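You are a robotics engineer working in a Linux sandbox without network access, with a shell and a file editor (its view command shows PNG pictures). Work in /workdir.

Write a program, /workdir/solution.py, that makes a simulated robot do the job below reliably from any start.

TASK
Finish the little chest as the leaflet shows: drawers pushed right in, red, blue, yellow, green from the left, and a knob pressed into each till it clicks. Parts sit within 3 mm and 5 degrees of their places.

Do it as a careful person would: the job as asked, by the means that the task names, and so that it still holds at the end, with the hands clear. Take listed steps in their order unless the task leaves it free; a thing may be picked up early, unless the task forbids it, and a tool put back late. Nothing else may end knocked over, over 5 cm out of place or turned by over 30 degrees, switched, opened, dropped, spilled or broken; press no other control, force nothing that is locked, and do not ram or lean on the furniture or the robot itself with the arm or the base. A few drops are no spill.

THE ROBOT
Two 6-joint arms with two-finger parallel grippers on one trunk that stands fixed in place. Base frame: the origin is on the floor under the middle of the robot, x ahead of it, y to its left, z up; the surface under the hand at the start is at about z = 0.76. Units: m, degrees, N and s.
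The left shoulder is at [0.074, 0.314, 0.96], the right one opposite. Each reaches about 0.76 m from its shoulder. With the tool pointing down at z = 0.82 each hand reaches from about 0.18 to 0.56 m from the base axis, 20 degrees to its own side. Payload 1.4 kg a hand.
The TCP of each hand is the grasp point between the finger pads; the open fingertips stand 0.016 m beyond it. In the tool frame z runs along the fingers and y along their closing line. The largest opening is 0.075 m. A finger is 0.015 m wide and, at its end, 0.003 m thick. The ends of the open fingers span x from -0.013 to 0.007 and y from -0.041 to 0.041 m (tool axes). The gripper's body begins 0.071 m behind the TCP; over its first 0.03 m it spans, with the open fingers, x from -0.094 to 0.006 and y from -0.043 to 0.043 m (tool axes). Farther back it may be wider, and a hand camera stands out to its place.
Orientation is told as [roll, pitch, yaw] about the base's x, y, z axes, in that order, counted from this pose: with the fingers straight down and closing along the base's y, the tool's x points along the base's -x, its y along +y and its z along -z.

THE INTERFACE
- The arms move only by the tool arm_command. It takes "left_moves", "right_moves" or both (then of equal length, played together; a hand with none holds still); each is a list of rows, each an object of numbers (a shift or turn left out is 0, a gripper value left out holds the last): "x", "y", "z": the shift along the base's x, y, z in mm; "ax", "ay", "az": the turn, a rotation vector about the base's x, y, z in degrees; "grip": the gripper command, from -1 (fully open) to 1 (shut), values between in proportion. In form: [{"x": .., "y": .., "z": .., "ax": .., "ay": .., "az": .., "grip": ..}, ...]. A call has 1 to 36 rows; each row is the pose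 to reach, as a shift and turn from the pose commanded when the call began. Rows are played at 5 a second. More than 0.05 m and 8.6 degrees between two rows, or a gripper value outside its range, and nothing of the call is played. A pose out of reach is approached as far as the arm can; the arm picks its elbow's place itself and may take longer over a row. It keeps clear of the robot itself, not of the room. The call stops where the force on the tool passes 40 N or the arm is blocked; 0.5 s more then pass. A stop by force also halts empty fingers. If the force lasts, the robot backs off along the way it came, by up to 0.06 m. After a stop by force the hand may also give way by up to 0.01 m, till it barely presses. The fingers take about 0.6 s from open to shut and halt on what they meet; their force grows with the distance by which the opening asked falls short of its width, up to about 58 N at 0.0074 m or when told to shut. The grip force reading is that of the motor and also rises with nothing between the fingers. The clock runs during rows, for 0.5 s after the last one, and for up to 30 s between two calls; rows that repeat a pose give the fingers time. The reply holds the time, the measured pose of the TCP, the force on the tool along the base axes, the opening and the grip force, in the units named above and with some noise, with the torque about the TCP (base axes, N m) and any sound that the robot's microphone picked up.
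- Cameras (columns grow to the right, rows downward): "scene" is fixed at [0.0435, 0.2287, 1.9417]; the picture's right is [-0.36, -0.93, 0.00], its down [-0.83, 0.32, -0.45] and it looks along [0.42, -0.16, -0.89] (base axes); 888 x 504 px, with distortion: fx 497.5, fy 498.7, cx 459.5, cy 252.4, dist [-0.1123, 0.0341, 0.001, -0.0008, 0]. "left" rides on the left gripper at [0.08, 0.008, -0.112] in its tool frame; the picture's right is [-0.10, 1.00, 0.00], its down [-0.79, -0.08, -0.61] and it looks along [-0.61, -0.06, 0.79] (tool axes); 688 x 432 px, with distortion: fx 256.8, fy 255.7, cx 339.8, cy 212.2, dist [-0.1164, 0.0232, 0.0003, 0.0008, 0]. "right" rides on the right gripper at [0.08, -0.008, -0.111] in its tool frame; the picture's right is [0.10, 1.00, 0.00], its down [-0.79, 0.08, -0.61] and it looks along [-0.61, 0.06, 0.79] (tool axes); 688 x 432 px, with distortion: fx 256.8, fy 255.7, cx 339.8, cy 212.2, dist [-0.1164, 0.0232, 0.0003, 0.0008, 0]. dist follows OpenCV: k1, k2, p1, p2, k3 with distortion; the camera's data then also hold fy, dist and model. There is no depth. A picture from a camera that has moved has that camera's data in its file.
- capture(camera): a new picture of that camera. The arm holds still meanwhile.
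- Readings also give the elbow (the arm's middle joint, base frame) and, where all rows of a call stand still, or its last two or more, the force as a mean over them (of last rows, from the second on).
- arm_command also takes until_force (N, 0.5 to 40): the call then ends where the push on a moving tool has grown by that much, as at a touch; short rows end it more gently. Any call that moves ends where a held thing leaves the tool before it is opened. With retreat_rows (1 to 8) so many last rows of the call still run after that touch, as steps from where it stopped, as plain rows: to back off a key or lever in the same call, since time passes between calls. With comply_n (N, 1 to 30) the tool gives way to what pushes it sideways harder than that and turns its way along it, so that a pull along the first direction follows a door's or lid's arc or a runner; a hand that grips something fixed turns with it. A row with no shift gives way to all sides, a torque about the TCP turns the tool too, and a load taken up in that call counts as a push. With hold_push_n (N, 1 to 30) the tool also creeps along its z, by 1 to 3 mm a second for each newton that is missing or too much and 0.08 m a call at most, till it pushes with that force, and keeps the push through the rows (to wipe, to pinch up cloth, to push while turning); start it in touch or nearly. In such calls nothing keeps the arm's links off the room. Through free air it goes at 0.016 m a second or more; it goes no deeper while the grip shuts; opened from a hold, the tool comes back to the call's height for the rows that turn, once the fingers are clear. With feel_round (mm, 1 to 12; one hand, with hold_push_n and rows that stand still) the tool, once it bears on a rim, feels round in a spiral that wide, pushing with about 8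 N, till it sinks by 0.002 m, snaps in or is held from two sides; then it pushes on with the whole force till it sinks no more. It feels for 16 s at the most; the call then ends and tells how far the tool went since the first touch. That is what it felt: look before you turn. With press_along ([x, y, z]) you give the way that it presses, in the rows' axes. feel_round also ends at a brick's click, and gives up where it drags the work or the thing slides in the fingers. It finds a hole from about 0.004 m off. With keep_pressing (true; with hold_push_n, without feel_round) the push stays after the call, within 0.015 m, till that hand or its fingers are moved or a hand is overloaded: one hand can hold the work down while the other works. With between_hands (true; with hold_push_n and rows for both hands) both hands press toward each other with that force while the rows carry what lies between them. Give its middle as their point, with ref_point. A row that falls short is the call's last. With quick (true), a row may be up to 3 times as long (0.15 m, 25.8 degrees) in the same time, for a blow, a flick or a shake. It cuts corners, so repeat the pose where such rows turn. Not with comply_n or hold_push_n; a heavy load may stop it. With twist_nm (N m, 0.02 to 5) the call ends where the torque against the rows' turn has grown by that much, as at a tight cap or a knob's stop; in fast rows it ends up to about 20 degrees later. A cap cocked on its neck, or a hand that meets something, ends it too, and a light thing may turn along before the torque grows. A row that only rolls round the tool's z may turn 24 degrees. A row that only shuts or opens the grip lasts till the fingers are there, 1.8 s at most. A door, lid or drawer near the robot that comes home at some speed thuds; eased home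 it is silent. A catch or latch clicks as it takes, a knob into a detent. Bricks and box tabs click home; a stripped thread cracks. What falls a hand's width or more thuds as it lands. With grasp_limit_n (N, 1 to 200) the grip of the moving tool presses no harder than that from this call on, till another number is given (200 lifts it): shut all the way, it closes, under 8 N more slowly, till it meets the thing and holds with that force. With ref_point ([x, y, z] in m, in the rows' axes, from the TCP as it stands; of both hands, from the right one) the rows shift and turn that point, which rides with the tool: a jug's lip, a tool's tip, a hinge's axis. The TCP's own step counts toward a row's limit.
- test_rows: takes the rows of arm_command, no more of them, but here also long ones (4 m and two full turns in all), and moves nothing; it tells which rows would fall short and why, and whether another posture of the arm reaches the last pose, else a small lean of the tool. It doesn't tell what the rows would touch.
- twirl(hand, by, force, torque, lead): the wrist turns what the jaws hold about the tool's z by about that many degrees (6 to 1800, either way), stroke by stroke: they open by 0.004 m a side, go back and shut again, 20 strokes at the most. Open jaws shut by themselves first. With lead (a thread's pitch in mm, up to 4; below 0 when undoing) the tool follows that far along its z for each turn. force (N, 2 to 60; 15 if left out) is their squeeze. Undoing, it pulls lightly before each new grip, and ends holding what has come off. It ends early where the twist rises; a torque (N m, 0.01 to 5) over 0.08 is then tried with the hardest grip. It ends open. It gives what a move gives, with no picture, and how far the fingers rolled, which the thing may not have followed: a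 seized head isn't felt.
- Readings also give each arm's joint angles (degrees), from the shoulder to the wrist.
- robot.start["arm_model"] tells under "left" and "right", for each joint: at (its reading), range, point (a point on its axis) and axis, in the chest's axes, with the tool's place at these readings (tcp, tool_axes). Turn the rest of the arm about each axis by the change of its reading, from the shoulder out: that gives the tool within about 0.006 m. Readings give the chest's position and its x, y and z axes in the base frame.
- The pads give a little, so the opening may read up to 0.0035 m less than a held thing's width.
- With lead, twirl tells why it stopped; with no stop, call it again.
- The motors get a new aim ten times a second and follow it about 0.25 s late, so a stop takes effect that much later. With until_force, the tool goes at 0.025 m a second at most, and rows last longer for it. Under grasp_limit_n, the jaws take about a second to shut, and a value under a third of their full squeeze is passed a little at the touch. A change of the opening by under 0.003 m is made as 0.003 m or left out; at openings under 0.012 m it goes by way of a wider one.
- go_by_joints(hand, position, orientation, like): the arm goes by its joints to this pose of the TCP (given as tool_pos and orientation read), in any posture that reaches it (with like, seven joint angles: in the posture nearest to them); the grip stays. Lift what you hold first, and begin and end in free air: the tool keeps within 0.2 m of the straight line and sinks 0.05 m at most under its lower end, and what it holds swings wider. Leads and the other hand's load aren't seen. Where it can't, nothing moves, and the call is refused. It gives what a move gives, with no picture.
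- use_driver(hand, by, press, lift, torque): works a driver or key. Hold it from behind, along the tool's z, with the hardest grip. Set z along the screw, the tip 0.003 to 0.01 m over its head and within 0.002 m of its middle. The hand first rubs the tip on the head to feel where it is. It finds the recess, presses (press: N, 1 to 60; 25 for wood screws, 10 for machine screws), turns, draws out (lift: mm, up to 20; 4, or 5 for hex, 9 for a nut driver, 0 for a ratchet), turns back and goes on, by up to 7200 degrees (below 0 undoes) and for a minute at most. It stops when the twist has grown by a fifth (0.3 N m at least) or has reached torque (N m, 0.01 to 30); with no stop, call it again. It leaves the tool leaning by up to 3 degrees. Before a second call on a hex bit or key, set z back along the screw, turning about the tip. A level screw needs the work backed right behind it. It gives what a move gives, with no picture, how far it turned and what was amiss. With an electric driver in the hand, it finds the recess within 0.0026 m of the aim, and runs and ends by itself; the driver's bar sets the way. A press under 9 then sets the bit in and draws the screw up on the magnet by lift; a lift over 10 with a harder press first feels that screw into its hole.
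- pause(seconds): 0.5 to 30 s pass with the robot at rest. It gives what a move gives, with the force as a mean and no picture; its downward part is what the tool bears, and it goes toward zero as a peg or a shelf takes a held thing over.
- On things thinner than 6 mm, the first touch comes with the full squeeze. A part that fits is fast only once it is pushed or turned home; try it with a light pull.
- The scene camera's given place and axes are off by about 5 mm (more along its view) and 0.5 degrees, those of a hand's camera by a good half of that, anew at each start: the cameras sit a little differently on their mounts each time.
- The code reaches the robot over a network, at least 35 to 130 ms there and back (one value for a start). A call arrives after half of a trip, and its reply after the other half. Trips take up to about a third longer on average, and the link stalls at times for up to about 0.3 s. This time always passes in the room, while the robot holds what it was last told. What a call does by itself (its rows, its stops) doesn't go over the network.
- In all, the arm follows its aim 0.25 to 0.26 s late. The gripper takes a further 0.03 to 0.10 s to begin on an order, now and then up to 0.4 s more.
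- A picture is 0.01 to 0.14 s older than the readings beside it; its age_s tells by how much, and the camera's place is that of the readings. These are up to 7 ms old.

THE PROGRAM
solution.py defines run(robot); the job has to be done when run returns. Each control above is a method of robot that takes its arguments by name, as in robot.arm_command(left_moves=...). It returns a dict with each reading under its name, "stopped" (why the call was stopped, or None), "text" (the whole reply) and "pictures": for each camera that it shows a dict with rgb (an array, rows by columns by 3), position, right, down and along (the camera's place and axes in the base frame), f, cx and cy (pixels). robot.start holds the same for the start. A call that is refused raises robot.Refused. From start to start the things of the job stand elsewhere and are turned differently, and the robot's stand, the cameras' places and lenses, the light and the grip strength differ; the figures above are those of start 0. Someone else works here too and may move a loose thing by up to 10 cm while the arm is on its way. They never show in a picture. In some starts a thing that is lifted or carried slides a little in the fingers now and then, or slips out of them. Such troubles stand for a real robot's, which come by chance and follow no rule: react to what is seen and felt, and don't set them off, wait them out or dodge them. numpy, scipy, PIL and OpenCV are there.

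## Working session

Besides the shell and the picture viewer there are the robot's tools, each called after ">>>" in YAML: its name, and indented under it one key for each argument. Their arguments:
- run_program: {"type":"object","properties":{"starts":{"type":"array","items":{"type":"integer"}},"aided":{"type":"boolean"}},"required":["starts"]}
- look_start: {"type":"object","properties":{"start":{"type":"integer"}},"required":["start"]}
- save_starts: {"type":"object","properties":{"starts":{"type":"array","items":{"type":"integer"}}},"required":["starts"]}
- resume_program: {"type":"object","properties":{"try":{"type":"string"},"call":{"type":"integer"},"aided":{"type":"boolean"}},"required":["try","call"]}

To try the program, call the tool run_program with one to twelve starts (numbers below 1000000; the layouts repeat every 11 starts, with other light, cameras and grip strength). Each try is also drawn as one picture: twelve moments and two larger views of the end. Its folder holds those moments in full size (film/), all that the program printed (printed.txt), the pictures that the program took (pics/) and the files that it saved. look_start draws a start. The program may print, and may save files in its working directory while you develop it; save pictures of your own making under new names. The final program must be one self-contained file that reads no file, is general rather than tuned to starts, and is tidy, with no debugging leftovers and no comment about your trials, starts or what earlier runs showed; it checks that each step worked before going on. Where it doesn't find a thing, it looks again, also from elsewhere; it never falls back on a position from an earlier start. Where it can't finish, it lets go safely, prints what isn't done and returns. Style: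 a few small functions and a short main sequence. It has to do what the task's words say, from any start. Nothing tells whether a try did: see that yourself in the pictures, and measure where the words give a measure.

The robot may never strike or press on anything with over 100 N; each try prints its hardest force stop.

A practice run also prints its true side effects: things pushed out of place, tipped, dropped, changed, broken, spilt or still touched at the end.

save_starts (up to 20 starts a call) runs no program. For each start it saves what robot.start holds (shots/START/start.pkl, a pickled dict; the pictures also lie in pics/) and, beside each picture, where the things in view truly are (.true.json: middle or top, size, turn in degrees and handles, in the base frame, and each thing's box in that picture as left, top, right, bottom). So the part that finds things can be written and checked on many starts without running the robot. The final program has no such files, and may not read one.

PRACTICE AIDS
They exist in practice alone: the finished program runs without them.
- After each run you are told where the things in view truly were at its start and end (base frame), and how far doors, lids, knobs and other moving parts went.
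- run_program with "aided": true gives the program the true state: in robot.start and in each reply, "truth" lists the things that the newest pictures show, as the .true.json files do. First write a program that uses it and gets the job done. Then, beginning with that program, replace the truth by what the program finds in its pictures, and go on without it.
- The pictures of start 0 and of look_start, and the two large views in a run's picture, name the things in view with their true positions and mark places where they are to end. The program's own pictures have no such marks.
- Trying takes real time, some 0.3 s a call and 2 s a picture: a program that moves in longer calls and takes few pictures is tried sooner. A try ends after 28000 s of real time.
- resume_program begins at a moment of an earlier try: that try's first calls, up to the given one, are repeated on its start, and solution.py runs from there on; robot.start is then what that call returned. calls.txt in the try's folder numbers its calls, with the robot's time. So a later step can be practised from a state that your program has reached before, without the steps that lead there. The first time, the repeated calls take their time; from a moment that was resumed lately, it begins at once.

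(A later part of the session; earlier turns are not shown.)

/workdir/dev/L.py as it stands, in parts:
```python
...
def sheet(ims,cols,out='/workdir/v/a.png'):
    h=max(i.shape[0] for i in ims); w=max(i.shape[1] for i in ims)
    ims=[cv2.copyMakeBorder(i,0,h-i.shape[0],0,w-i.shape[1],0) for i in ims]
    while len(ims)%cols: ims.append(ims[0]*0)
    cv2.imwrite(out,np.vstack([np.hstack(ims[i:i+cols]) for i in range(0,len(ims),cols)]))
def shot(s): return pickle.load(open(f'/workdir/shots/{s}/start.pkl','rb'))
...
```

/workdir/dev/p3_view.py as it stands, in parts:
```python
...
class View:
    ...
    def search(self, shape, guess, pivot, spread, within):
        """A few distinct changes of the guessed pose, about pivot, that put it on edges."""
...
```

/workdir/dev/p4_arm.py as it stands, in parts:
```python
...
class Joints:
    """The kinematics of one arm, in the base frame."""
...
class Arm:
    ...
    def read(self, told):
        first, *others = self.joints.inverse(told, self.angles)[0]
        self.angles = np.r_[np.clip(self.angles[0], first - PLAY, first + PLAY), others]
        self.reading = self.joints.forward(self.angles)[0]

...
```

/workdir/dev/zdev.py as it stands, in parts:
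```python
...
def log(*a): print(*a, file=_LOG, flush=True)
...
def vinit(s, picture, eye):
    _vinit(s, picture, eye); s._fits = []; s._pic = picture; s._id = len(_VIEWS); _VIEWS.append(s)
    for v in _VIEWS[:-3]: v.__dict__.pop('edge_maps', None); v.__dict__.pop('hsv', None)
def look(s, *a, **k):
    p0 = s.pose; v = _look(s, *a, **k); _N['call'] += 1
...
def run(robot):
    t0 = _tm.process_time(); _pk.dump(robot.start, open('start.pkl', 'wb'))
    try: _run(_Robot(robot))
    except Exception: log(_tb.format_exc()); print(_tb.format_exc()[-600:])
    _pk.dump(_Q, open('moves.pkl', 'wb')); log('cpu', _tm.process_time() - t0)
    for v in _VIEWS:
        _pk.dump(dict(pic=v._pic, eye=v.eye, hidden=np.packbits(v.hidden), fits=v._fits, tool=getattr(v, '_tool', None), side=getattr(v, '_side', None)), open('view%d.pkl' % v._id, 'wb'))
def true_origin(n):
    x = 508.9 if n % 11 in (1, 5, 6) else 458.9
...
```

>>> run_program:
  starts: [2,4,6,8,10,12,14,16]

```text
start 2: the program did not end by itself; ended at 352 s after 192 calls; force stops 0; side effects: ch knob is still touched; picture: runs/016_start2/film.png
truly, at the start (base frame, m): red drawer middle [0.418, -0.12, 0.821], turned -90.0 degrees; blue drawer middle [0.418, -0.205, 0.821], turned -90.0 degrees; yellow drawer middle [0.418, 0.28, 0.821], turned -90.0 degrees; green drawer middle [0.418, 0.365, 0.821], turned -90.0 degrees; drawer knob middle [0.518, 0.355, 0.832], turned -90.0 degrees; drawer knob middle [0.518, 0.29, 0.832], turned -90.0 degrees; drawer knob middle [0.518, -0.13, 0.832], turned -90.0 degrees; drawer knob middle [0.518, -0.195, 0.832], turned -90.0 degrees; drying box knob middle [0.644, -0.304, 0.84], turned to -35.0 degrees (shut -35.0, open 35.0); drying box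 plug middle [0.57, -0.498, 0.92], turned -180.0 degrees; drying box cord middle [0.622, -0.44, 0.791]; drying box door middle [0.651, -0.126, 0.887], turned to 0.0 degrees (shut 0.0, open 110.0); paint cup middle [0.57, 0.55, 0.79], turned -90.0 degrees; 34 mm flat brush middle [0.328, 0.852, 0.774], turned -155.0 degrees; glue bowl middle [0.57, 0.665, 0.78], turned -90.0 degrees; mixing cup middle [0.582, 0.458, 0.795], turned -90.0 degrees
truly, at the end (base frame, m): red drawer middle [0.493, 0.171, 0.839], turned -90.0 degrees; blue drawer middle [0.493, 0.11, 0.839], turned -90.0 degrees; yellow drawer middle [0.493, 0.049, 0.839], turned -90.0 degrees; green drawer middle [0.493, -0.012, 0.839], turned -90.0 degrees; drawer knob middle [0.445, 0.112, 0.833], turned -92.0 degrees; drawer knob middle [0.453, 0.171, 0.839], turned -90.0 degrees; drawer knob middle [0.518, -0.131, 0.832], turned -84.0 degrees; drawer knob middle [0.518, -0.196, 0.832], turned -84.0 degrees; chest work board middle [0.455, 0.08, 0.805], turned -90.0 degrees; small chest middle [0.496, 0.08, 0.834], turned -90.0 degrees; drying box plug middle [0.57, -0.498, 0.92], turned -180.0 degrees; drying box knob middle [0.644, -0.304, 0.84], turned to -35.0 degrees (shut -35.0, open 35.0); drying box cord middle [0.622, -0.44, 0.791]; drying box door middle [0.651, -0.126, 0.887], turned to 0.0 degrees (shut 0.0, open 110.0); mixing cup middle [0.582, 0.458, 0.795], turned -90.0 degrees; bead bowl middle [0.7, 0.44, 0.783], turned -90.0 degrees
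truly, parts that move: drying box knob turns from -35 (shut) to 35 (open) degrees: -35 at the start, -35 to -35 on the way, -35 at the end; drying box door turns from 0 (shut) to 110 (open) degrees: 0 at the start, 0 to 0 on the way, 0 at the end
red knob True 0.96 [-16.6  91.   39.6]

start 4: the program ran to its end; ended at 386 s after 209 calls; force stops 0; side effects: none; picture: runs/016_start4/film.png
truly, at the start (base frame, m): red drawer middle [0.418, -0.32, 0.821], turned -90.0 degrees; blue drawer middle [0.418, -0.405, 0.821], turned -90.0 degrees; yellow drawer middle [0.418, 0.08, 0.821], turned -90.0 degrees; green drawer middle [0.418, 0.165, 0.821], turned -90.0 degrees; drawer knob middle [0.518, 0.155, 0.832], turned -90.0 degrees; drawer knob middle [0.518, 0.09, 0.832], turned -90.0 degrees; drawer knob middle [0.518, -0.33, 0.832], turned -90.0 degrees; paint cup middle [0.57, 0.35, 0.79], turned -90.0 degrees; chest work board middle [0.455, -0.12, 0.805], turned -90.0 degrees; small chest middle [0.495, -0.12, 0.834], turned -90.0 degrees; mixing cup middle [0.582, 0.258, 0.795], turned -90.0 degrees; drying box door middle [0.651, -0.326, 0.887], turned to 0.0 degrees (shut 0.0, open 110.0); glue bowl middle [0.57, 0.465, 0.78], turned -90.0 degrees; drying box knob middle [0.644, -0.504, 0.84], turned to -35.0 degrees (shut -35.0, open 35.0); bead bowl middle [0.7, 0.24, 0.783], turned -90.0 degrees; bead jar lid middle [0.72, 0.36, 0.847], turned -90.0 degrees
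truly, at the end (base frame, m): red drawer middle [0.493, -0.029, 0.839], turned -90.0 degrees; blue drawer middle [0.493, -0.09, 0.839], turned -90.0 degrees; yellow drawer middle [0.493, -0.151, 0.839], turned -90.0 degrees; green drawer middle [0.493, -0.212, 0.839], turned -90.0 degrees; drawer knob middle [0.453, -0.09, 0.839], turned -90.0 degrees; drawer knob middle [0.453, -0.029, 0.839], turned -90.0 degrees; drawer knob middle [0.453, -0.212, 0.839], turned -90.0 degrees; drawer knob middle [0.453, -0.151, 0.839], turned -90.0 degrees; drying box plug middle [0.57, -0.698, 0.92], turned -180.0 degrees; paint cup middle [0.57, 0.35, 0.79], turned -90.0 degrees; mixing cup middle [0.582, 0.258, 0.795], turned -90.0 degrees; glue bowl middle [0.57, 0.465, 0.78], turned -90.0 degrees; drying box knob middle [0.644, -0.504, 0.84], turned to -35.0 degrees (shut -35.0, open 35.0); drying box cord middle [0.622, -0.64, 0.791]; bead jar lid middle [0.72, 0.36, 0.847], turned -90.0 degrees; 34 mm flat brush middle [0.328, 0.652, 0.774], turned -155.0 degrees
truly, parts that move: drying box door turns from 0 (shut) to 110 (open) degrees: 0 at the start, 0 to 0 on the way, 0 at the end; drying box knob turns from -35 (shut) to 35 (open) degrees: -35 at the start, -35 to -35 on the way, -35 at the end
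red knob True 0.98 [-16.4  91.4  39.8]
blue knob True 0.99 [-15.9  29.9  39.6]
yellow knob True 0.96 [-15.7 -31.3  39.8]
green knob True 0.97 [-16.4 -92.   39.8]

start 6: the program ran to its end; ended at 400 s after 211 calls; force stops 0; side effects: none; picture: runs/016_start6/film.png
truly, at the start (base frame, m): red drawer middle [0.468, -0.22, 0.821], turned -90.0 degrees; blue drawer middle [0.468, -0.305, 0.821], turned -90.0 degrees; yellow drawer middle [0.468, 0.18, 0.821], turned -90.0 degrees; green drawer middle [0.468, 0.265, 0.821], turned -90.0 degrees; drawer knob middle [0.568, 0.255, 0.832], turned -90.0 degrees; drawer knob middle [0.568, 0.19, 0.832], turned -90.0 degrees; drawer knob middle [0.568, -0.23, 0.832], turned -90.0 degrees; drawer knob middle [0.568, -0.295, 0.832], turned -90.0 degrees; mixing cup middle [0.632, 0.358, 0.795], turned -90.0 degrees; paint cup middle [0.62, 0.45, 0.79], turned -90.0 degrees; drying box door middle [0.701, -0.226, 0.887], turned to 0.0 degrees (shut 0.0, open 110.0); chest work board middle [0.505, -0.02, 0.805], turned -90.0 degrees; drying box knob middle [0.694, -0.404, 0.84], turned to -35.0 degrees (shut -35.0, open 35.0); small chest middle [0.545, -0.02, 0.834], turned -90.0 degrees; glue bowl middle [0.62, 0.565, 0.78], turned -90.0 degrees; drying box plug middle [0.62, -0.598, 0.92], turned -180.0 degrees
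truly, at the end (base frame, m): red drawer middle [0.543, 0.072, 0.839], turned -90.0 degrees; blue drawer middle [0.543, 0.01, 0.839], turned -90.0 degrees; yellow drawer middle [0.543, -0.051, 0.839], turned -90.0 degrees; green drawer middle [0.543, -0.112, 0.839], turned -90.0 degrees; drawer knob middle [0.503, 0.01, 0.839], turned -90.0 degrees; drawer knob middle [0.503, 0.072, 0.839], turned -90.0 degrees; drawer knob middle [0.503, -0.112, 0.839], turned -90.0 degrees; drawer knob middle [0.503, -0.051, 0.839], turned -90.0 degrees; drying box plug middle [0.62, -0.598, 0.92], turned -180.0 degrees; paint cup middle [0.62, 0.45, 0.79], turned -90.0 degrees; mixing cup middle [0.632, 0.358, 0.795], turned -90.0 degrees; glue bowl middle [0.62, 0.565, 0.78], turned -90.0 degrees; drying box knob middle [0.694, -0.404, 0.84], turned to -35.0 degrees (shut -35.0, open 35.0); drying box cord middle [0.672, -0.54, 0.791]; bead jar lid middle [0.77, 0.46, 0.847], turned -90.0 degrees; 34 mm flat brush middle [0.378, 0.752, 0.774], turned -155.0 degrees
truly, parts that move: drying box door turns from 0 (shut) to 110 (open) degrees: 0 at the start, 0 to 0 on the way, 0 at the end; drying box knob turns from -35 (shut) to 35 (open) degrees: -35 at the start, -35 to -35 on the way, -35 at the end
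red knob True 0.99 [-16.   91.4  39.7]
blue knob True 0.99 [-16.   29.9  39.6]
yellow knob True 0.96 [-15.  -30.8  39.5]
green knob True 1.0 [-15.3 -92.   39.5]

start 8: the program ran to its end; ended at 373 s after 192 calls; force stops 0; side effects: none; picture: runs/016_start8/film.png
truly, at the start (base frame, m): red drawer middle [0.418, -0.17, 0.821], turned -90.0 degrees; blue drawer middle [0.418, -0.255, 0.821], turned -90.0 degrees; yellow drawer middle [0.418, 0.23, 0.821], turned -90.0 degrees; green drawer middle [0.418, 0.315, 0.821], turned -90.0 degrees; drawer knob middle [0.518, 0.305, 0.832], turned -90.0 degrees; drawer knob middle [0.518, 0.24, 0.832], turned -90.0 degrees; drawer knob middle [0.518, -0.18, 0.832], turned -90.0 degrees; drawer knob middle [0.518, -0.245, 0.832], turned -90.0 degrees; mixing cup middle [0.582, 0.408, 0.795], turned -90.0 degrees; drying box knob middle [0.644, -0.354, 0.84], turned to -35.0 degrees (shut -35.0, open 35.0); paint cup middle [0.57, 0.5, 0.79], turned -90.0 degrees; drying box door middle [0.651, -0.176, 0.887], turned to 0.0 degrees (shut 0.0, open 110.0); chest work board middle [0.455, 0.03, 0.805], turned -90.0 degrees; small chest middle [0.495, 0.03, 0.834], turned -90.0 degrees; drying box plug middle [0.57, -0.548, 0.92], turned -180.0 degrees; drying box cord middle [0.622, -0.49, 0.791]
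truly, at the end (base frame, m): red drawer middle [0.493, 0.122, 0.839], turned -90.0 degrees; blue drawer middle [0.493, 0.061, 0.839], turned -90.0 degrees; yellow drawer middle [0.493, -0.001, 0.839], turned -90.0 degrees; green drawer middle [0.493, -0.061, 0.839], turned -90.0 degrees; drawer knob middle [0.453, 0.061, 0.839], turned -90.0 degrees; drawer knob middle [0.453, 0.122, 0.839], turned -90.0 degrees; drawer knob middle [0.453, -0.061, 0.839], turned -90.0 degrees; drawer knob middle [0.453, -0.001, 0.839], turned -90.0 degrees; drying box plug middle [0.57, -0.548, 0.92], turned -180.0 degrees; paint cup middle [0.57, 0.5, 0.79], turned -90.0 degrees; mixing cup middle [0.582, 0.408, 0.795], turned -90.0 degrees; glue bowl middle [0.57, 0.615, 0.78], turned -90.0 degrees; drying box cord middle [0.622, -0.49, 0.791]; drying box knob middle [0.644, -0.354, 0.84], turned to -35.0 degrees (shut -35.0, open 35.0); bead jar lid middle [0.72, 0.51, 0.847], turned -90.0 degrees; bead bowl middle [0.7, 0.39, 0.783], turned -90.0 degrees
truly, parts that move: drying box knob turns from -35 (shut) to 35 (open) degrees: -35 at the start, -35 to -35 on the way, -35 at the end; drying box door turns from 0 (shut) to 110 (open) degrees: 0 at the start, 0 to 0 on the way, 0 at the end
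Trying again: the yellow drawer is not where it was
red knob True 1.0 [-15.3  91.7  39.6]
blue knob True 0.99 [-15.1  30.1  39.6]
yellow knob True 0.95 [-16.3 -31.3  39.8]
green knob True 0.95 [-16.8 -91.7  39.9]

start 10: the program ran to its end; ended at 429 s after 216 calls; force stops 0; side effects: none; picture: runs/016_start10/film.png
truly, at the start (base frame, m): red drawer middle [0.418, -0.22, 0.821], turned -90.0 degrees; blue drawer middle [0.418, -0.305, 0.821], turned -90.0 degrees; yellow drawer middle [0.418, 0.18, 0.821], turned -90.0 degrees; green drawer middle [0.418, 0.265, 0.821], turned -90.0 degrees; drawer knob middle [0.518, 0.255, 0.832], turned -90.0 degrees; drawer knob middle [0.518, 0.19, 0.832], turned -90.0 degrees; drawer knob middle [0.518, -0.23, 0.832], turned -90.0 degrees; drawer knob middle [0.518, -0.295, 0.832], turned -90.0 degrees; mixing cup middle [0.582, 0.358, 0.795], turned -90.0 degrees; paint cup middle [0.57, 0.45, 0.79], turned -90.0 degrees; drying box door middle [0.651, -0.226, 0.887], turned to 0.0 degrees (shut 0.0, open 110.0); drying box knob middle [0.644, -0.404, 0.84], turned to -35.0 degrees (shut -35.0, open 35.0); chest work board middle [0.455, -0.02, 0.805], turned -90.0 degrees; small chest middle [0.495, -0.02, 0.834], turned -90.0 degrees; bead bowl middle [0.7, 0.34, 0.783], turned -90.0 degrees; glue bowl middle [0.57, 0.565, 0.78], turned -90.0 degrees
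truly, at the end (base frame, m): red drawer middle [0.493, 0.071, 0.839], turned -90.0 degrees; blue drawer middle [0.493, 0.01, 0.839], turned -90.0 degrees; yellow drawer middle [0.493, -0.051, 0.839], turned -90.0 degrees; green drawer middle [0.493, -0.112, 0.839], turned -90.0 degrees; drawer knob middle [0.453, 0.01, 0.839], turned -90.0 degrees; drawer knob middle [0.453, 0.071, 0.839], turned -90.0 degrees; drawer knob middle [0.453, -0.112, 0.839], turned -90.0 degrees; drawer knob middle [0.453, -0.051, 0.839], turned -90.0 degrees; drying box plug middle [0.57, -0.598, 0.92], turned -180.0 degrees; paint cup middle [0.57, 0.45, 0.79], turned -90.0 degrees; mixing cup middle [0.582, 0.358, 0.795], turned -90.0 degrees; glue bowl middle [0.57, 0.565, 0.78], turned -90.0 degrees; drying box knob middle [0.644, -0.404, 0.84], turned to -35.0 degrees (shut -35.0, open 35.0); drying box cord middle [0.622, -0.54, 0.791]; bead jar lid middle [0.72, 0.46, 0.847], turned -90.0 degrees; 34 mm flat brush middle [0.328, 0.752, 0.774], turned -155.0 degrees
truly, parts that move: drying box door turns from 0 (shut) to 110 (open) degrees: 0 at the start, 0 to 0 on the way, 0 at the end; drying box knob turns from -35 (shut) to 35 (open) degrees: -35 at the start, -35 to -35 on the way, -35 at the end
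Trying again: the red drawer is not where it was
red knob True 0.99 [-15.4  91.1  39.5]
blue knob True 0.99 [-15.4  30.5  39.5]
yellow knob True 0.93 [-15.8 -30.9  39.7]
green knob True 0.97 [-16.4 -92.   39.8]

start 12: the program ran to its end; ended at 500 s after 269 calls; force stops 0; side effects: none; picture: runs/016_start12/film.png
truly, at the start (base frame, m): red drawer middle [0.468, -0.22, 0.821], turned -90.0 degrees; blue drawer middle [0.468, -0.305, 0.821], turned -90.0 degrees; yellow drawer middle [0.468, 0.18, 0.821], turned -90.0 degrees; green drawer middle [0.468, 0.265, 0.821], turned -90.0 degrees; drawer knob middle [0.568, 0.255, 0.832], turned -90.0 degrees; drawer knob middle [0.568, 0.19, 0.832], turned -90.0 degrees; drawer knob middle [0.568, -0.23, 0.832], turned -90.0 degrees; drawer knob middle [0.568, -0.295, 0.832], turned -90.0 degrees; mixing cup middle [0.632, 0.358, 0.795], turned -90.0 degrees; paint cup middle [0.62, 0.45, 0.79], turned -90.0 degrees; drying box door middle [0.701, -0.226, 0.887], turned to 0.0 degrees (shut 0.0, open 110.0); chest work board middle [0.505, -0.02, 0.805], turned -90.0 degrees; drying box knob middle [0.694, -0.404, 0.84], turned to -35.0 degrees (shut -35.0, open 35.0); small chest middle [0.545, -0.02, 0.834], turned -90.0 degrees; glue bowl middle [0.62, 0.565, 0.78], turned -90.0 degrees; drying box plug middle [0.62, -0.598, 0.92], turned -180.0 degrees
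truly, at the end (base frame, m): red drawer middle [0.542, 0.071, 0.839], turned -89.0 degrees; blue drawer middle [0.543, 0.01, 0.839], turned -90.0 degrees; yellow drawer middle [0.543, -0.051, 0.839], turned -90.0 degrees; green drawer middle [0.543, -0.112, 0.839], turned -90.0 degrees; drawer knob middle [0.503, 0.01, 0.839], turned -90.0 degrees; drawer knob middle [0.476, 0.065, 0.815], turned 32.0 degrees; drawer knob middle [0.503, -0.112, 0.839], turned -90.0 degrees; drawer knob middle [0.503, -0.051, 0.839], turned -90.0 degrees; drying box plug middle [0.62, -0.598, 0.92], turned -180.0 degrees; paint cup middle [0.62, 0.45, 0.79], turned -90.0 degrees; mixing cup middle [0.632, 0.358, 0.795], turned -90.0 degrees; drying box knob middle [0.694, -0.404, 0.84], turned to -35.0 degrees (shut -35.0, open 35.0); drying box cord middle [0.672, -0.54, 0.791]; glue bowl middle [0.62, 0.565, 0.78], turned -90.0 degrees; drying box door middle [0.701, -0.226, 0.887], turned to 0.0 degrees (shut 0.0, open 110.0); bead jar lid middle [0.77, 0.46, 0.847], turned -90.0 degrees
truly, parts that move: drying box door turns from 0 (shut) to 110 (open) degrees: 0 at the start, 0 to 0 on the way, 0 at the end; drying box knob turns from -35 (shut) to 35 (open) degrees: -35 at the start, -35 to -35 on the way, -35 at the end
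Trying again: the red drawer is not where it was
red knob True 0.91 [-17.   91.2  39.8]
blue knob True 0.93 [-16.8  30.2  39.6]
yellow knob True 0.98 [-15.5 -30.6  39.7]
green knob True 0.98 [-16.1 -92.2  39.7]

start 14: the program ran to its end; ended at 413 s after 209 calls; force stops 0; side effects: none; picture: runs/016_start14/film.png
truly, at the start (base frame, m): red drawer middle [0.418, -0.27, 0.821], turned -90.0 degrees; blue drawer middle [0.418, -0.355, 0.821], turned -90.0 degrees; yellow drawer middle [0.418, 0.13, 0.821], turned -90.0 degrees; green drawer middle [0.418, 0.215, 0.821], turned -90.0 degrees; drawer knob middle [0.518, 0.205, 0.832], turned -90.0 degrees; drawer knob middle [0.518, 0.14, 0.832], turned -90.0 degrees; drawer knob middle [0.518, -0.28, 0.832], turned -90.0 degrees; drawer knob middle [0.518, -0.345, 0.832], turned -90.0 degrees; mixing cup middle [0.582, 0.308, 0.795], turned -90.0 degrees; paint cup middle [0.57, 0.4, 0.79], turned -90.0 degrees; drying box door middle [0.651, -0.276, 0.887], turned to 0.0 degrees (shut 0.0, open 110.0); chest work board middle [0.455, -0.07, 0.805], turned -90.0 degrees; small chest middle [0.495, -0.07, 0.834], turned -90.0 degrees; drying box knob middle [0.644, -0.454, 0.84], turned to -35.0 degrees (shut -35.0, open 35.0); glue bowl middle [0.57, 0.515, 0.78], turned -90.0 degrees; bead bowl middle [0.7, 0.29, 0.783], turned -90.0 degrees
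truly, at the end (base frame, m): red drawer middle [0.493, 0.021, 0.839], turned -90.0 degrees; blue drawer middle [0.493, -0.04, 0.839], turned -90.0 degrees; yellow drawer middle [0.493, -0.1, 0.839], turned -90.0 degrees; green drawer middle [0.493, -0.162, 0.839], turned -90.0 degrees; drawer knob middle [0.453, -0.04, 0.839], turned -90.0 degrees; drawer knob middle [0.453, 0.021, 0.839], turned -90.0 degrees; drawer knob middle [0.453, -0.162, 0.839], turned -90.0 degrees; drawer knob middle [0.453, -0.101, 0.839], turned -90.0 degrees; drying box plug middle [0.57, -0.648, 0.92], turned -180.0 degrees; paint cup middle [0.57, 0.4, 0.79], turned -90.0 degrees; mixing cup middle [0.582, 0.308, 0.795], turned -90.0 degrees; drying box knob middle [0.644, -0.454, 0.84], turned to -35.0 degrees (shut -35.0, open 35.0); drying box cord middle [0.622, -0.59, 0.791]; glue bowl middle [0.57, 0.515, 0.78], turned -90.0 degrees; drying box door middle [0.651, -0.276, 0.887], turned to 0.0 degrees (shut 0.0, open 110.0); bead jar lid middle [0.72, 0.41, 0.847], turned -90.0 degrees
truly, parts that move: drying box door turns from 0 (shut) to 110 (open) degrees: 0 at the start, 0 to 0 on the way, 0 at the end; drying box knob turns from -35 (shut) to 35 (open) degrees: -35 at the start, -35 to -35 on the way, -35 at the end
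red knob True 0.98 [-16.2  91.5  39.7]
blue knob True 0.99 [-15.9  30.3  39.6]
yellow knob True 0.98 [-15.7 -30.4  39.7]
green knob True 0.98 [-16.2 -91.6  39.9]

start 16: the program did not end by itself; ended at 290 s after 161 calls; force stops 0; side effects: none; picture: runs/016_start16/film.png
truly, at the start (base frame, m): red drawer middle [0.468, -0.32, 0.821], turned -90.0 degrees; blue drawer middle [0.468, -0.405, 0.821], turned -90.0 degrees; yellow drawer middle [0.468, 0.08, 0.821], turned -90.0 degrees; green drawer middle [0.468, 0.165, 0.821], turned -90.0 degrees; drawer knob middle [0.568, 0.155, 0.832], turned -90.0 degrees; drawer knob middle [0.568, 0.09, 0.832], turned -90.0 degrees; drawer knob middle [0.568, -0.33, 0.832], turned -90.0 degrees; drawer knob middle [0.568, -0.395, 0.832], turned -90.0 degrees; paint cup middle [0.62, 0.35, 0.79], turned -90.0 degrees; mixing cup middle [0.632, 0.258, 0.795], turned -90.0 degrees; glue bowl middle [0.62, 0.465, 0.78], turned -90.0 degrees; drying box plug middle [0.62, -0.698, 0.92], turned -180.0 degrees; 34 mm flat brush middle [0.378, 0.652, 0.774], turned -155.0 degrees; bead bowl middle [0.75, 0.24, 0.783], turned -90.0 degrees; bead jar lid middle [0.77, 0.36, 0.847], turned -90.0 degrees; bead jar middle [0.77, 0.36, 0.805], turned -90.0 degrees
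truly, at the end (base frame, m): red drawer middle [0.543, -0.029, 0.839], turned -90.0 degrees; blue drawer middle [0.543, -0.089, 0.839], turned -90.0 degrees; yellow drawer middle [0.543, -0.15, 0.839], turned -90.0 degrees; green drawer middle [0.543, -0.212, 0.839], turned -90.0 degrees; drawer knob middle [0.568, 0.154, 0.832], turned -84.0 degrees; drawer knob middle [0.503, -0.029, 0.839], turned -90.0 degrees; drawer knob middle [0.568, -0.331, 0.832], turned -84.0 degrees; drawer knob middle [0.568, -0.396, 0.832], turned -84.0 degrees; mixing cup middle [0.632, 0.258, 0.795], turned -90.0 degrees; paint cup middle [0.62, 0.35, 0.79], turned -90.0 degrees; bead bowl middle [0.75, 0.24, 0.783], turned -90.0 degrees; drying box plug middle [0.62, -0.698, 0.92], turned -180.0 degrees; small chest middle [0.546, -0.12, 0.834], turned -90.0 degrees; chest work board middle [0.505, -0.12, 0.805], turned -90.0 degrees; bead jar lid middle [0.77, 0.36, 0.847], turned -90.0 degrees; drying box cord middle [0.672, -0.64, 0.791]
truly, parts that move: drying box knob turns from -35 (shut) to 35 (open) degrees: -35 at the start, -35 to -35 on the way, -35 at the end; drying box door turns from 0 (shut) to 110 (open) degrees: 0 at the start, 0 to 0 on the way, 0 at the end
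red knob True 0.93 [-17.1  91.2  39.6]
```

```bash
cd /workdir; python dev/kl.py 016
```

```text
== 016_start10 !#9 v5 the red drawer is not where it was
 d r red v8: [n4 1.,1.2>4.6] [n2 -0.2,0.6>10.3]
 d r blu v18: [n3 0.4,0.8>5.2] [n3 0.3,1.1>11.1]
 d l yel v28: [n2 0.2,-1.>13.2]
 d l gre v34: [n4 -0.9,1.3>11.9]
 k l red v46: [n2 -0.5,-1.>8.4] snap3(-11.5,6.)
 k l blu v53: [n2 -0.6,-1.>9.9] snap3(-10.7,7.5)
 k r yel v61: [n3 -0.4,-0.1>10.2] snap4(-13.,7.9)
 k r gre v69: [n2 -0.2,-0.2>9.3] snap3(-12.8,6.) 
 t 429 calls 216
== 016_start12 !#9 v5 the red drawer is not where it was
 d r red v8: [n4 -0.6,-1.3>13.1]
 d r blu v16: [n3 -0.4,1.2>4.6] [n4 0.4,-1.>12.6]
 d l yel v28: [n5 2.2,-0.7>1.1] [n5 -2.,3.7>13.0]
 d l gre v43: [n3 -0.7,0.2>13.9]
 k l red v55: [n2 -0.5,0.4>8.5] snap4(-11.3,7.6)
 k l blu v66: #184<heard: pop> [n5 -0.4,-0.>8.6] snap3(-8.9,4.9)
 k r yel v80: [n4 0.6,0.1>3.5] [n3 -0.2,0.5>10.2] snap4(-12.5,8.3)
 k r gre v94: [n4 -1.1,0.4>8.7] snap3(-11.1,7.9) 
 t 500 calls 269
== 016_start14
 d r red v6: [n2 -1.1,0.5>4.3] [n3 -0.1,0.7>8.0]
 d r blu v15: [n2 -1.1,0.3>11.3]
 d l yel v21: [n3 -0.5,0.4>11.0]
 d l gre v28: [n4 0.1,0.6>8.3]
 k l red v39: [n2 0.3,-1.2>7.8] snap3(-9.4,6.3)
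 k l blu v46: [n2 1.1,-0.9>9.5] snap4(-10.7,6.3)
 k r yel v54: [n2 -1.,0.4>10.3] snap4(-14.5,10.6)
 k r gre v62: [n3 0.8,0.8>2.3] [n3 -0.5,0.4>9.2] snap3(-14.9,11.4) 
 t 413 calls 209
== 016_start16
 d r red v7: [n3 0.2,-0.3>10.4]
 d r blu v14: [n2 -0.2,-0.3>11.0]
 d r yel v20: [n2 0.2,-1.4>12.5]
 d r gre v29: [n5 0.9,1.3>-1.1] [n3 1.,0.9>9.8]
 k l red v45: [n2 -0.9,-0.5>2.3] [n4 0.7,0.6>2.4] [n3 0.6,-1.2>9.2] snap3(-10.7,4.3) 
 t 290 calls 160
== 016_start2
 d l red v6: [n3 -0.,0.5>10.9]
 d r blu v13: [n4 -0.6,1.>12.8]
 d l yel v22: [n2 1.2,0.1>11.2]
 d l gre v28: [n2 0.1,0.5>0.6] [n4 0.2,0.5>5.0] [n3 -0.5,1.4>11.9]
 k l red v46: [n2 -0.4,-0.4>2.0] [n5 -1.1,-0.>8.9] snap2(-15.9,10.3)
 k l blu v63: [n3 -0.4,1.>2.2] [n4 -0.6,0.3>2.2] 
 t 345 calls 190
== 016_start4
 d r red v6: [n2 0.1,-0.8>12.5]
 d r blu v13: [n2 -0.,-0.1>10.7]
 d r yel v20: [n2 -0.9,1.3>14.6]
 d r gre v29: [n5 -1.4,0.3>7.5]
 k l red v40: [n5 0.3,1.6>9.0] snap5(-11.5,6.3)
 k l blu v51: [n3 1.1,-0.>9.2] snap5(-9.,4.8)
 k r yel v60: [n3 0.4,0.3>9.7] snap2(-14.,8.3)
 k r gre v69: [n2 -0.2,-0.7>9.3] snap3(-15.7,13.) 
 t 386 calls 209
== 016_start6
 d r red v6: [n2 -0.6,0.4>11.0]
 d r blu v12: [n3 -0.5,1.1>9.2]
 d l yel v19: [n4 0.,-1.2>11.2]
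 d l gre v27: [n2 0.8,-0.2>11.8]
 k l red v38: [n2 -1.3,0.1>1.9] [n5 -0.5,-1.5>8.6] snap2(-10.3,4.5)
 k l blu v52: [n2 0.2,-1.1>9.3] snap4(-12.5,7.3)
 k r yel v62: [n2 0.5,0.7>9.1] snap4(-12.8,9.5)
 k r gre v69: [n2 1.,-0.5>8.7] snap2(-9.2,4.3) 
 t 400 calls 211
== 016_start8
 d r red v6: [n2 0.2,0.7>13.4]
 d r blu v12: [n2 1.,-1.2>12.1] !#52 v17 the yellow drawer is not where it was
 d l yel v20: [n2 -1.3,-0.1>14.1]
 d l gre v26: [n2 -0.4,0.1>14.7]
 k l red v35: [n2 -0.1,0.1>8.7] snap2(-12.2,7.5)
 k l blu v43: [n2 -1.,0.5>9.5] snap4(-12.1,8.9)
 k r yel v52: [n2 1.2,-0.4>8.0] snap3(-10.7,6.9)
 k r gre v60: [n2 1.2,-0.4>8.8] snap3(-7.2,5.7) 
 t 373 calls 192
```

```bash
cd /workdir; for s in 2 16; do echo == $s; cat runs/016_start$s/printed.txt | tail -5; tail -4 runs/016_start$s/log.txt | cut -c1-160; tail -3 runs/016_start$s/calls.txt; ls -la --time-style=full-iso runs/016_start$s | head -12; done; free -m; nproc; ls -d --time-style=full-iso -l runs/016*; dmesg 2>/dev/null | tail -3; df -h /workdir | tail -1; cat /sys/fs/cgroup/memory.max /sys/fs/cgroup/memory.events 2>/dev/null
```

```text
== 2
red knob True 0.96 [-16.6  91.   39.6]
  #191 view74 l q0.81 [ -37.5   31.3   45.0 |  0.3 -51.4  -0.7] moved by [-0.1 -0.   0.8  0.1 -0.   0.1]
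    = fit_knob (0.90, [ -27.4   31.3   41.2 |  0.1  -0.1  -0.1])
    = see_held_knob [  -3.3   -0.0   10.3 | -0.4 -128.7   0.0]
line miss [ 0.9  0.9  0.1 -0.1  0.1  0.1]
190 344.8 s arm_command
191 344.9 s capture
192 352.4 s arm_command
total 4624
drwxr-xr-x  4 agent agent    4096 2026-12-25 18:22:39.178971816 +0000 .
drwxr-xr-x 27 agent agent    4096 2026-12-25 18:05:45.707017330 +0000 ..
-rw-r--r--  1 agent agent    4170 1970-01-01 00:00:00.000000000 +0000 calls.txt
drwxr-xr-x  2 agent agent    4096 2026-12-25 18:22:38.878971830 +0000 film
-rw-r--r--  1 agent agent 1486524 1970-01-01 00:00:00.000000000 +0000 film.png
-rw-r--r--  1 agent agent   34187 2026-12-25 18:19:31.642980238 +0000 log.txt
drwxr-xr-x  2 agent agent    4096 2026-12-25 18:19:22.582980645 +0000 pics
-rw-r--r--  1 agent agent      39 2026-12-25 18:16:53.494987340 +0000 printed.txt
-rw-r--r--  1 agent agent   44385 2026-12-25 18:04:13.651646439 +0000 solution.py
-rw-r--r--  1 agent agent 3130953 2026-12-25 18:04:15.303021390 +0000 start.pkl
== 16
red knob True 0.93 [-17.1  91.2  39.6]
  #159 view59 l q0.69 [  16.7  271.2   41.0 | -1.2 -49.4   1.9] moved by [-1.9 -3.2  0.7 -0.7  0.8  0.5]
    = fit_knob (0.67, [  51.3  273.6   32.4 | -0.0  -0.0   0.0])
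  #160 t290 l n5 [  43.4  274.7   40.0 | -0.4 -50.4   0.2] w35.3 F[-3.3  1.   1. ]   
      miss [ 2.1 -0.3  3.4 -0.3 -0.4 -0.1]
159 288.1 s capture
160 290.2 s arm_command
161 290.3 s capture
total 4708
drwxr-xr-x  4 agent agent    4096 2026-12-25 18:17:23.682985985 +0000 .
drwxr-xr-x 27 agent agent    4096 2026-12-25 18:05:45.707017330 +0000 ..
-rw-r--r--  1 agent agent    3476 1970-01-01 00:00:00.000000000 +0000 calls.txt
drwxr-xr-x  2 agent agent    4096 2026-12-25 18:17:23.642985986 +0000 film
-rw-r--r--  1 agent agent 1579272 1970-01-01 00:00:00.000000000 +0000 film.png
-rw-r--r--  1 agent agent   28936 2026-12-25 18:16:43.414987793 +0000 log.txt
drwxr-xr-x  2 agent agent    4096 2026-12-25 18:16:47.182987624 +0000 pics
-rw-r--r--  1 agent agent      39 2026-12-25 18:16:29.470988419 +0000 printed.txt
-rw-r--r--  1 agent agent   44385 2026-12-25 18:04:13.790624410 +0000 solution.py
-rw-r--r--  1 agent agent 3130948 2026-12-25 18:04:15.503021381 +0000 start.pkl
               total        used        free      shared  buff/cache   available
Mem:            3984         355        3149          13         703        3629
Swap:              0           0           0
2
drwxr-xr-x 4 agent agent 4096 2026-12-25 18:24:26.386967002 +0000 runs/016_start10
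drwxr-xr-x 4 agent agent 4096 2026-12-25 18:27:27.214958881 +0000 runs/016_start12
drwxr-xr-x 4 agent agent 4096 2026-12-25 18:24:53.914965765 +0000 runs/016_start14
drwxr-xr-x 4 agent agent 4096 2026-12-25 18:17:23.682985985 +0000 runs/016_start16
drwxr-xr-x 4 agent agent 4096 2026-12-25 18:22:39.178971816 +0000 runs/016_start2
drwxr-xr-x 4 agent agent 4096 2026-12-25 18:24:22.630967170 +0000 runs/016_start4
drwxr-xr-x 4 agent agent 4096 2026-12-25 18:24:16.626967440 +0000 runs/016_start6
drwxr-xr-x 4 agent agent 4096 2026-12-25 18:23:07.786970531 +0000 runs/016_start8
/dev/vda        252G  3.5G   78G   5% /
```

```bash
cd /workdir/dev; python - <<'E'
s=open('zdev.py').read()
s=s.replace("""    for v in _VIEWS[:-3]: v.__dict__.pop('edge_maps', None); v.__dict__.pop('hsv', None)
""","""    for i, v in enumerate(_VIEWS[:-2]):
        if v is not None: _dump(v); _VIEWS[i] = None
def _dump(v):
    _pk.dump(dict(pic=v._pic, eye=v.eye, hidden=np.packbits(v.hidden), fits=v._fits, tool=getattr(v, '_tool', None), side=getattr(v, '_side', None)), open('view%d.pkl' % v._id, 'wb'))
""")
s=s.replace("""        _pk.dump(dict(pic=v._pic, eye=v.eye, hidden=np.packbits(v.hidden), fits=v._fits, tool=getattr(v, '_tool', None), side=getattr(v, '_side', None)), open('view%d.pkl' % v._id, 'wb'))
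def true""","""        if v is not None: _dump(v)
def true""")
open('zdev.py','w').write(s)
E
grep -n "_dump" zdev.py; cat > sl.py <<'E'
import sys,re,glob,numpy as np
num=lambda s:np.array(re.findall(r'-?\d+\.?\d*',s),float)
for R in [d for a in sys.argv[1:] for d in sorted(glob.glob('/workdir/runs/%s*'%a))]:
    out=''
    for l in open(R+'/log.txt'):
        m=re.search(r'view(\d+)',l)
        if m: v=m.group(1)
        if l.startswith('< take_') and '[' in l: h=num(l[l.index('['):])[:6]; on=1
        elif l.startswith('> take_'): on=0
        elif '= see_held' in l and on:
            n=num(l[l.index('['):])[:6]
            if abs(n-h)[:3].max()>1.3 or abs(n-h)[4]>2.5: out+=' %s v%s %s'%(l[15:19],v,(n-h).round(1)[[0,1,2,4]])
            h=n
    print(R.split('/')[-1],out)
E
python sl.py 011 015 016; for s in 8 10 12; do grep -A8 "not where it was" ../runs/016_start$s/log.txt | head -0; grep "> take_drawer" ../runs/016_start$s/log.txt | cut -c1-90; done
```

```text
30:        if v is not None: _dump(v); _VIEWS[i] = None
31:def _dump(v):
76:        if v is not None: _dump(v)
011_start0 
011_start1 
011_start3  draw v16 [ 6.  -0.3  5.8  7.9]
011_start5 
015_start5 
016_start10 
016_start12  draw v9 [ 0.  -0.5 -0.1  3.4]
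016_start14 
016_start16  draw v27 [ 0.3  0.  -1.7 -0.1]
016_start2 
016_start4  draw v21 [ 0.8 -0.3 -0.1  3.1]
016_start6 
016_start8 
> take_drawer (right, red, [ -73.5 -200.4   21.6 |  0.1   0.0   0.4])
> take_drawer (right, blue, [ -72.7 -286.3   21.0 | -0.0   0.1   0.0])
> take_drawer (left, yellow, [ -74.7  200.2   22.1 | -0.1   0.2  -0.2])
> take_drawer (left, yellow, [ -82.2  172.8   22.3 |  0.0   0.3  -4.1])
> take_drawer (left, green, [ -74.5  284.9   22.1 |  0.1   0.3  -0.2])
> take_drawer (right, red, [ -73.9 -200.3   21.8 |  0.0   0.0   0.2])
> take_drawer (right, red, [ -34.5 -215.6   21.2 | -0.1   0.1   2.2])
> take_drawer (right, blue, [ -73.6 -285.6   21.6 | -0.0   0.3  -0.0])
> take_drawer (left, yellow, [ -74.5  200.3   22.1 | -0.0   0.2  -0.1])
> take_drawer (left, green, [ -74.4  285.4   21.8 |  0.1   0.5  -0.0])
> take_drawer (right, red, [ -74.1 -200.3   21.9 |  0.0   0.1   0.2])
> take_drawer (right, red, [ -33.9 -167.1   21.6 | -0.0  -0.0  -2.2])
> take_drawer (right, blue, [ -73.8 -285.5   21.6 |  0.0   0.3   0.1])
> take_drawer (left, yellow, [ -75.1  200.7   22.7 |  0.1   0.0   0.2])
> take_drawer (left, green, [ -73.3  286.4   21.3 |  0.1   0.2   0.3])
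```

```bash
cd /workdir; grep -B14 -A3 " view16 " runs/011_start3/log.txt | grep -v "      miss" | cut -c1-150; echo;  grep -B8 -A3 " view27 " runs/016_start16/log.txt | grep -v "      miss" | cut -c1-150
```

```text
  #37 t91 r n4 [ -72.9 -285.1   20.8 |  0.2 -31.2   0.4] w69.9 F[ 0.4 -0.7  2. ]   
  #38 view14 r q0.72 [ -72.2 -284.6   19.6 |  0.3 -31.9   0.4] moved by [ 0.7  0.5 -1.2  0.1 -0.7  0.1]
    = fit_drawer (0.76, [ -73.8 -285.7   21.9 | -0.2   0.6   0.2])
  #39 t93 r n3 [ -69.3 -285.4   26.4 |  0.1 -32.1   0.0] w69.9 F[-0.1  0.  -2. ]   
  #40 view15 r q0.75 [ -69.8 -284.9   26.3 |  0.0 -31.4   0.1] moved by [-0.5  0.5 -0.1 -0.1  0.8  0. ]
    = fit_drawer (0.79, [ -74.3 -285.4   22.2 | -0.2   1.1  -0.1])
  #41 t95 r n2 [ -70.1 -285.2   26.6 |  0.2 -31.4  -0.2] w53.2 F[-0.1  0.6 -0.1]   
< take_drawer [   5.9    0.0    1.5 | -0.2 -147.5  -0.4]
> carry (right, [   5.9    0.0    1.5 | -0.2 -147.5  -0.4], 30.60, 39.30)
  #42 t100 r n22 [ -75.4   29.6   43.1 |  0.1 -32.3   0.1] w53.2 F[-1.2 -2.5 -0.9]   
> insert_drawer (right, blue, [   5.9    0.0    1.5 | -0.2 -147.5  -0.4])
  #43 view16 r q0.72 [ -70.2   21.2   44.2 | -2.4 -34.3   2.0] moved by [ 5.2 -8.5  1.1 -2.  -2.   0.5]
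    = fit_drawer (0.60, [ -75.9   20.3   31.5 | -2.3   6.1   0.5])
    = see_held_drawer [  11.9   -0.3    7.3 | -0.0 -139.6  -0.4]
  #44 t102 r n3 [ -70.4   30.3   51.3 |  0.1 -40.2  -0.0] w53.2 F[ 2.5  1.6 -1.4]   

  #74 view26 l q0.74 [ -71.6  284.5   25.1 | -0.0 -31.5   0.3] moved by [-0.9 -0.3 -1.   0.   0.1  0.2]
    = fit_drawer (0.80, [ -74.7  284.9   22.9 |  0.2   1.4   0.2])
  #75 t152 l n2 [ -70.2  284.0   26.4 | -0.2 -32.0   0.4] w53.4 F[-2.4  1.   0. ]   
< take_drawer [   5.7    0.0    0.6 |  0.3 -146.6   0.5]
> carry (left, [   5.7    0.0    0.6 |  0.3 -146.6   0.5], 120, 39.30)
  #76 t156 l n15 [ -75.4  121.7   45.3 | -0.4 -33.2   0.6] w53.4 F[-2.2  2.3 -0.2]   
> put_drawer_down (left, green, [   5.7    0.0    0.6 |  0.3 -146.6   0.5], 120)
  #77 view27 l q0.79 [ -72.4  123.0   43.0 |  0.5 -33.9  -0.2] moved by [ 3.   1.3 -2.3  0.8 -0.8 -0.2]
    = fit_drawer (0.82, [ -77.9  123.0   40.6 |  0.8  -0.6   0.0])
    = see_held_drawer [   6.0    0.0   -1.1 |  0.3 -146.7   0.5]
  #78 t158 l n5 [ -70.2  120.2   24.9 | -0.5 -33.8   0.4] w53.4 F[-1.5  1.7  3. ]   
```

```bash
cd /workdir; for r in 016_start8 016_start14 016_start6 016_start10 016_start4; do echo $r $(grep -B3 "> mount_knob (Bench, red" runs/$r/log.txt | grep -o "#[0-9]*" | tail -1); done; python - <<'E'
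exec(open('/workdir/dev/L.py').read())
s=shot(0); print(Joints(s,'left').low,Joints(s,'left').high)
ims=[cv2.resize(shot(i)['pictures']['scene']['rgb'][150:500,150:750,::-1],None,fx=.6,fy=.6,interpolation=cv2.INTER_AREA) for i in (1,2,3,6,8,10,13,14,17,19,4,7)]
sheet(ims,4)
E
```

```text
016_start8 #97
016_start14 #106
016_start6 #100
016_start10 #122
016_start4 #105
[-148.  -88.    2.  -88.    2. -118.] [173. 118. 175.  88. 178. 118.]
```

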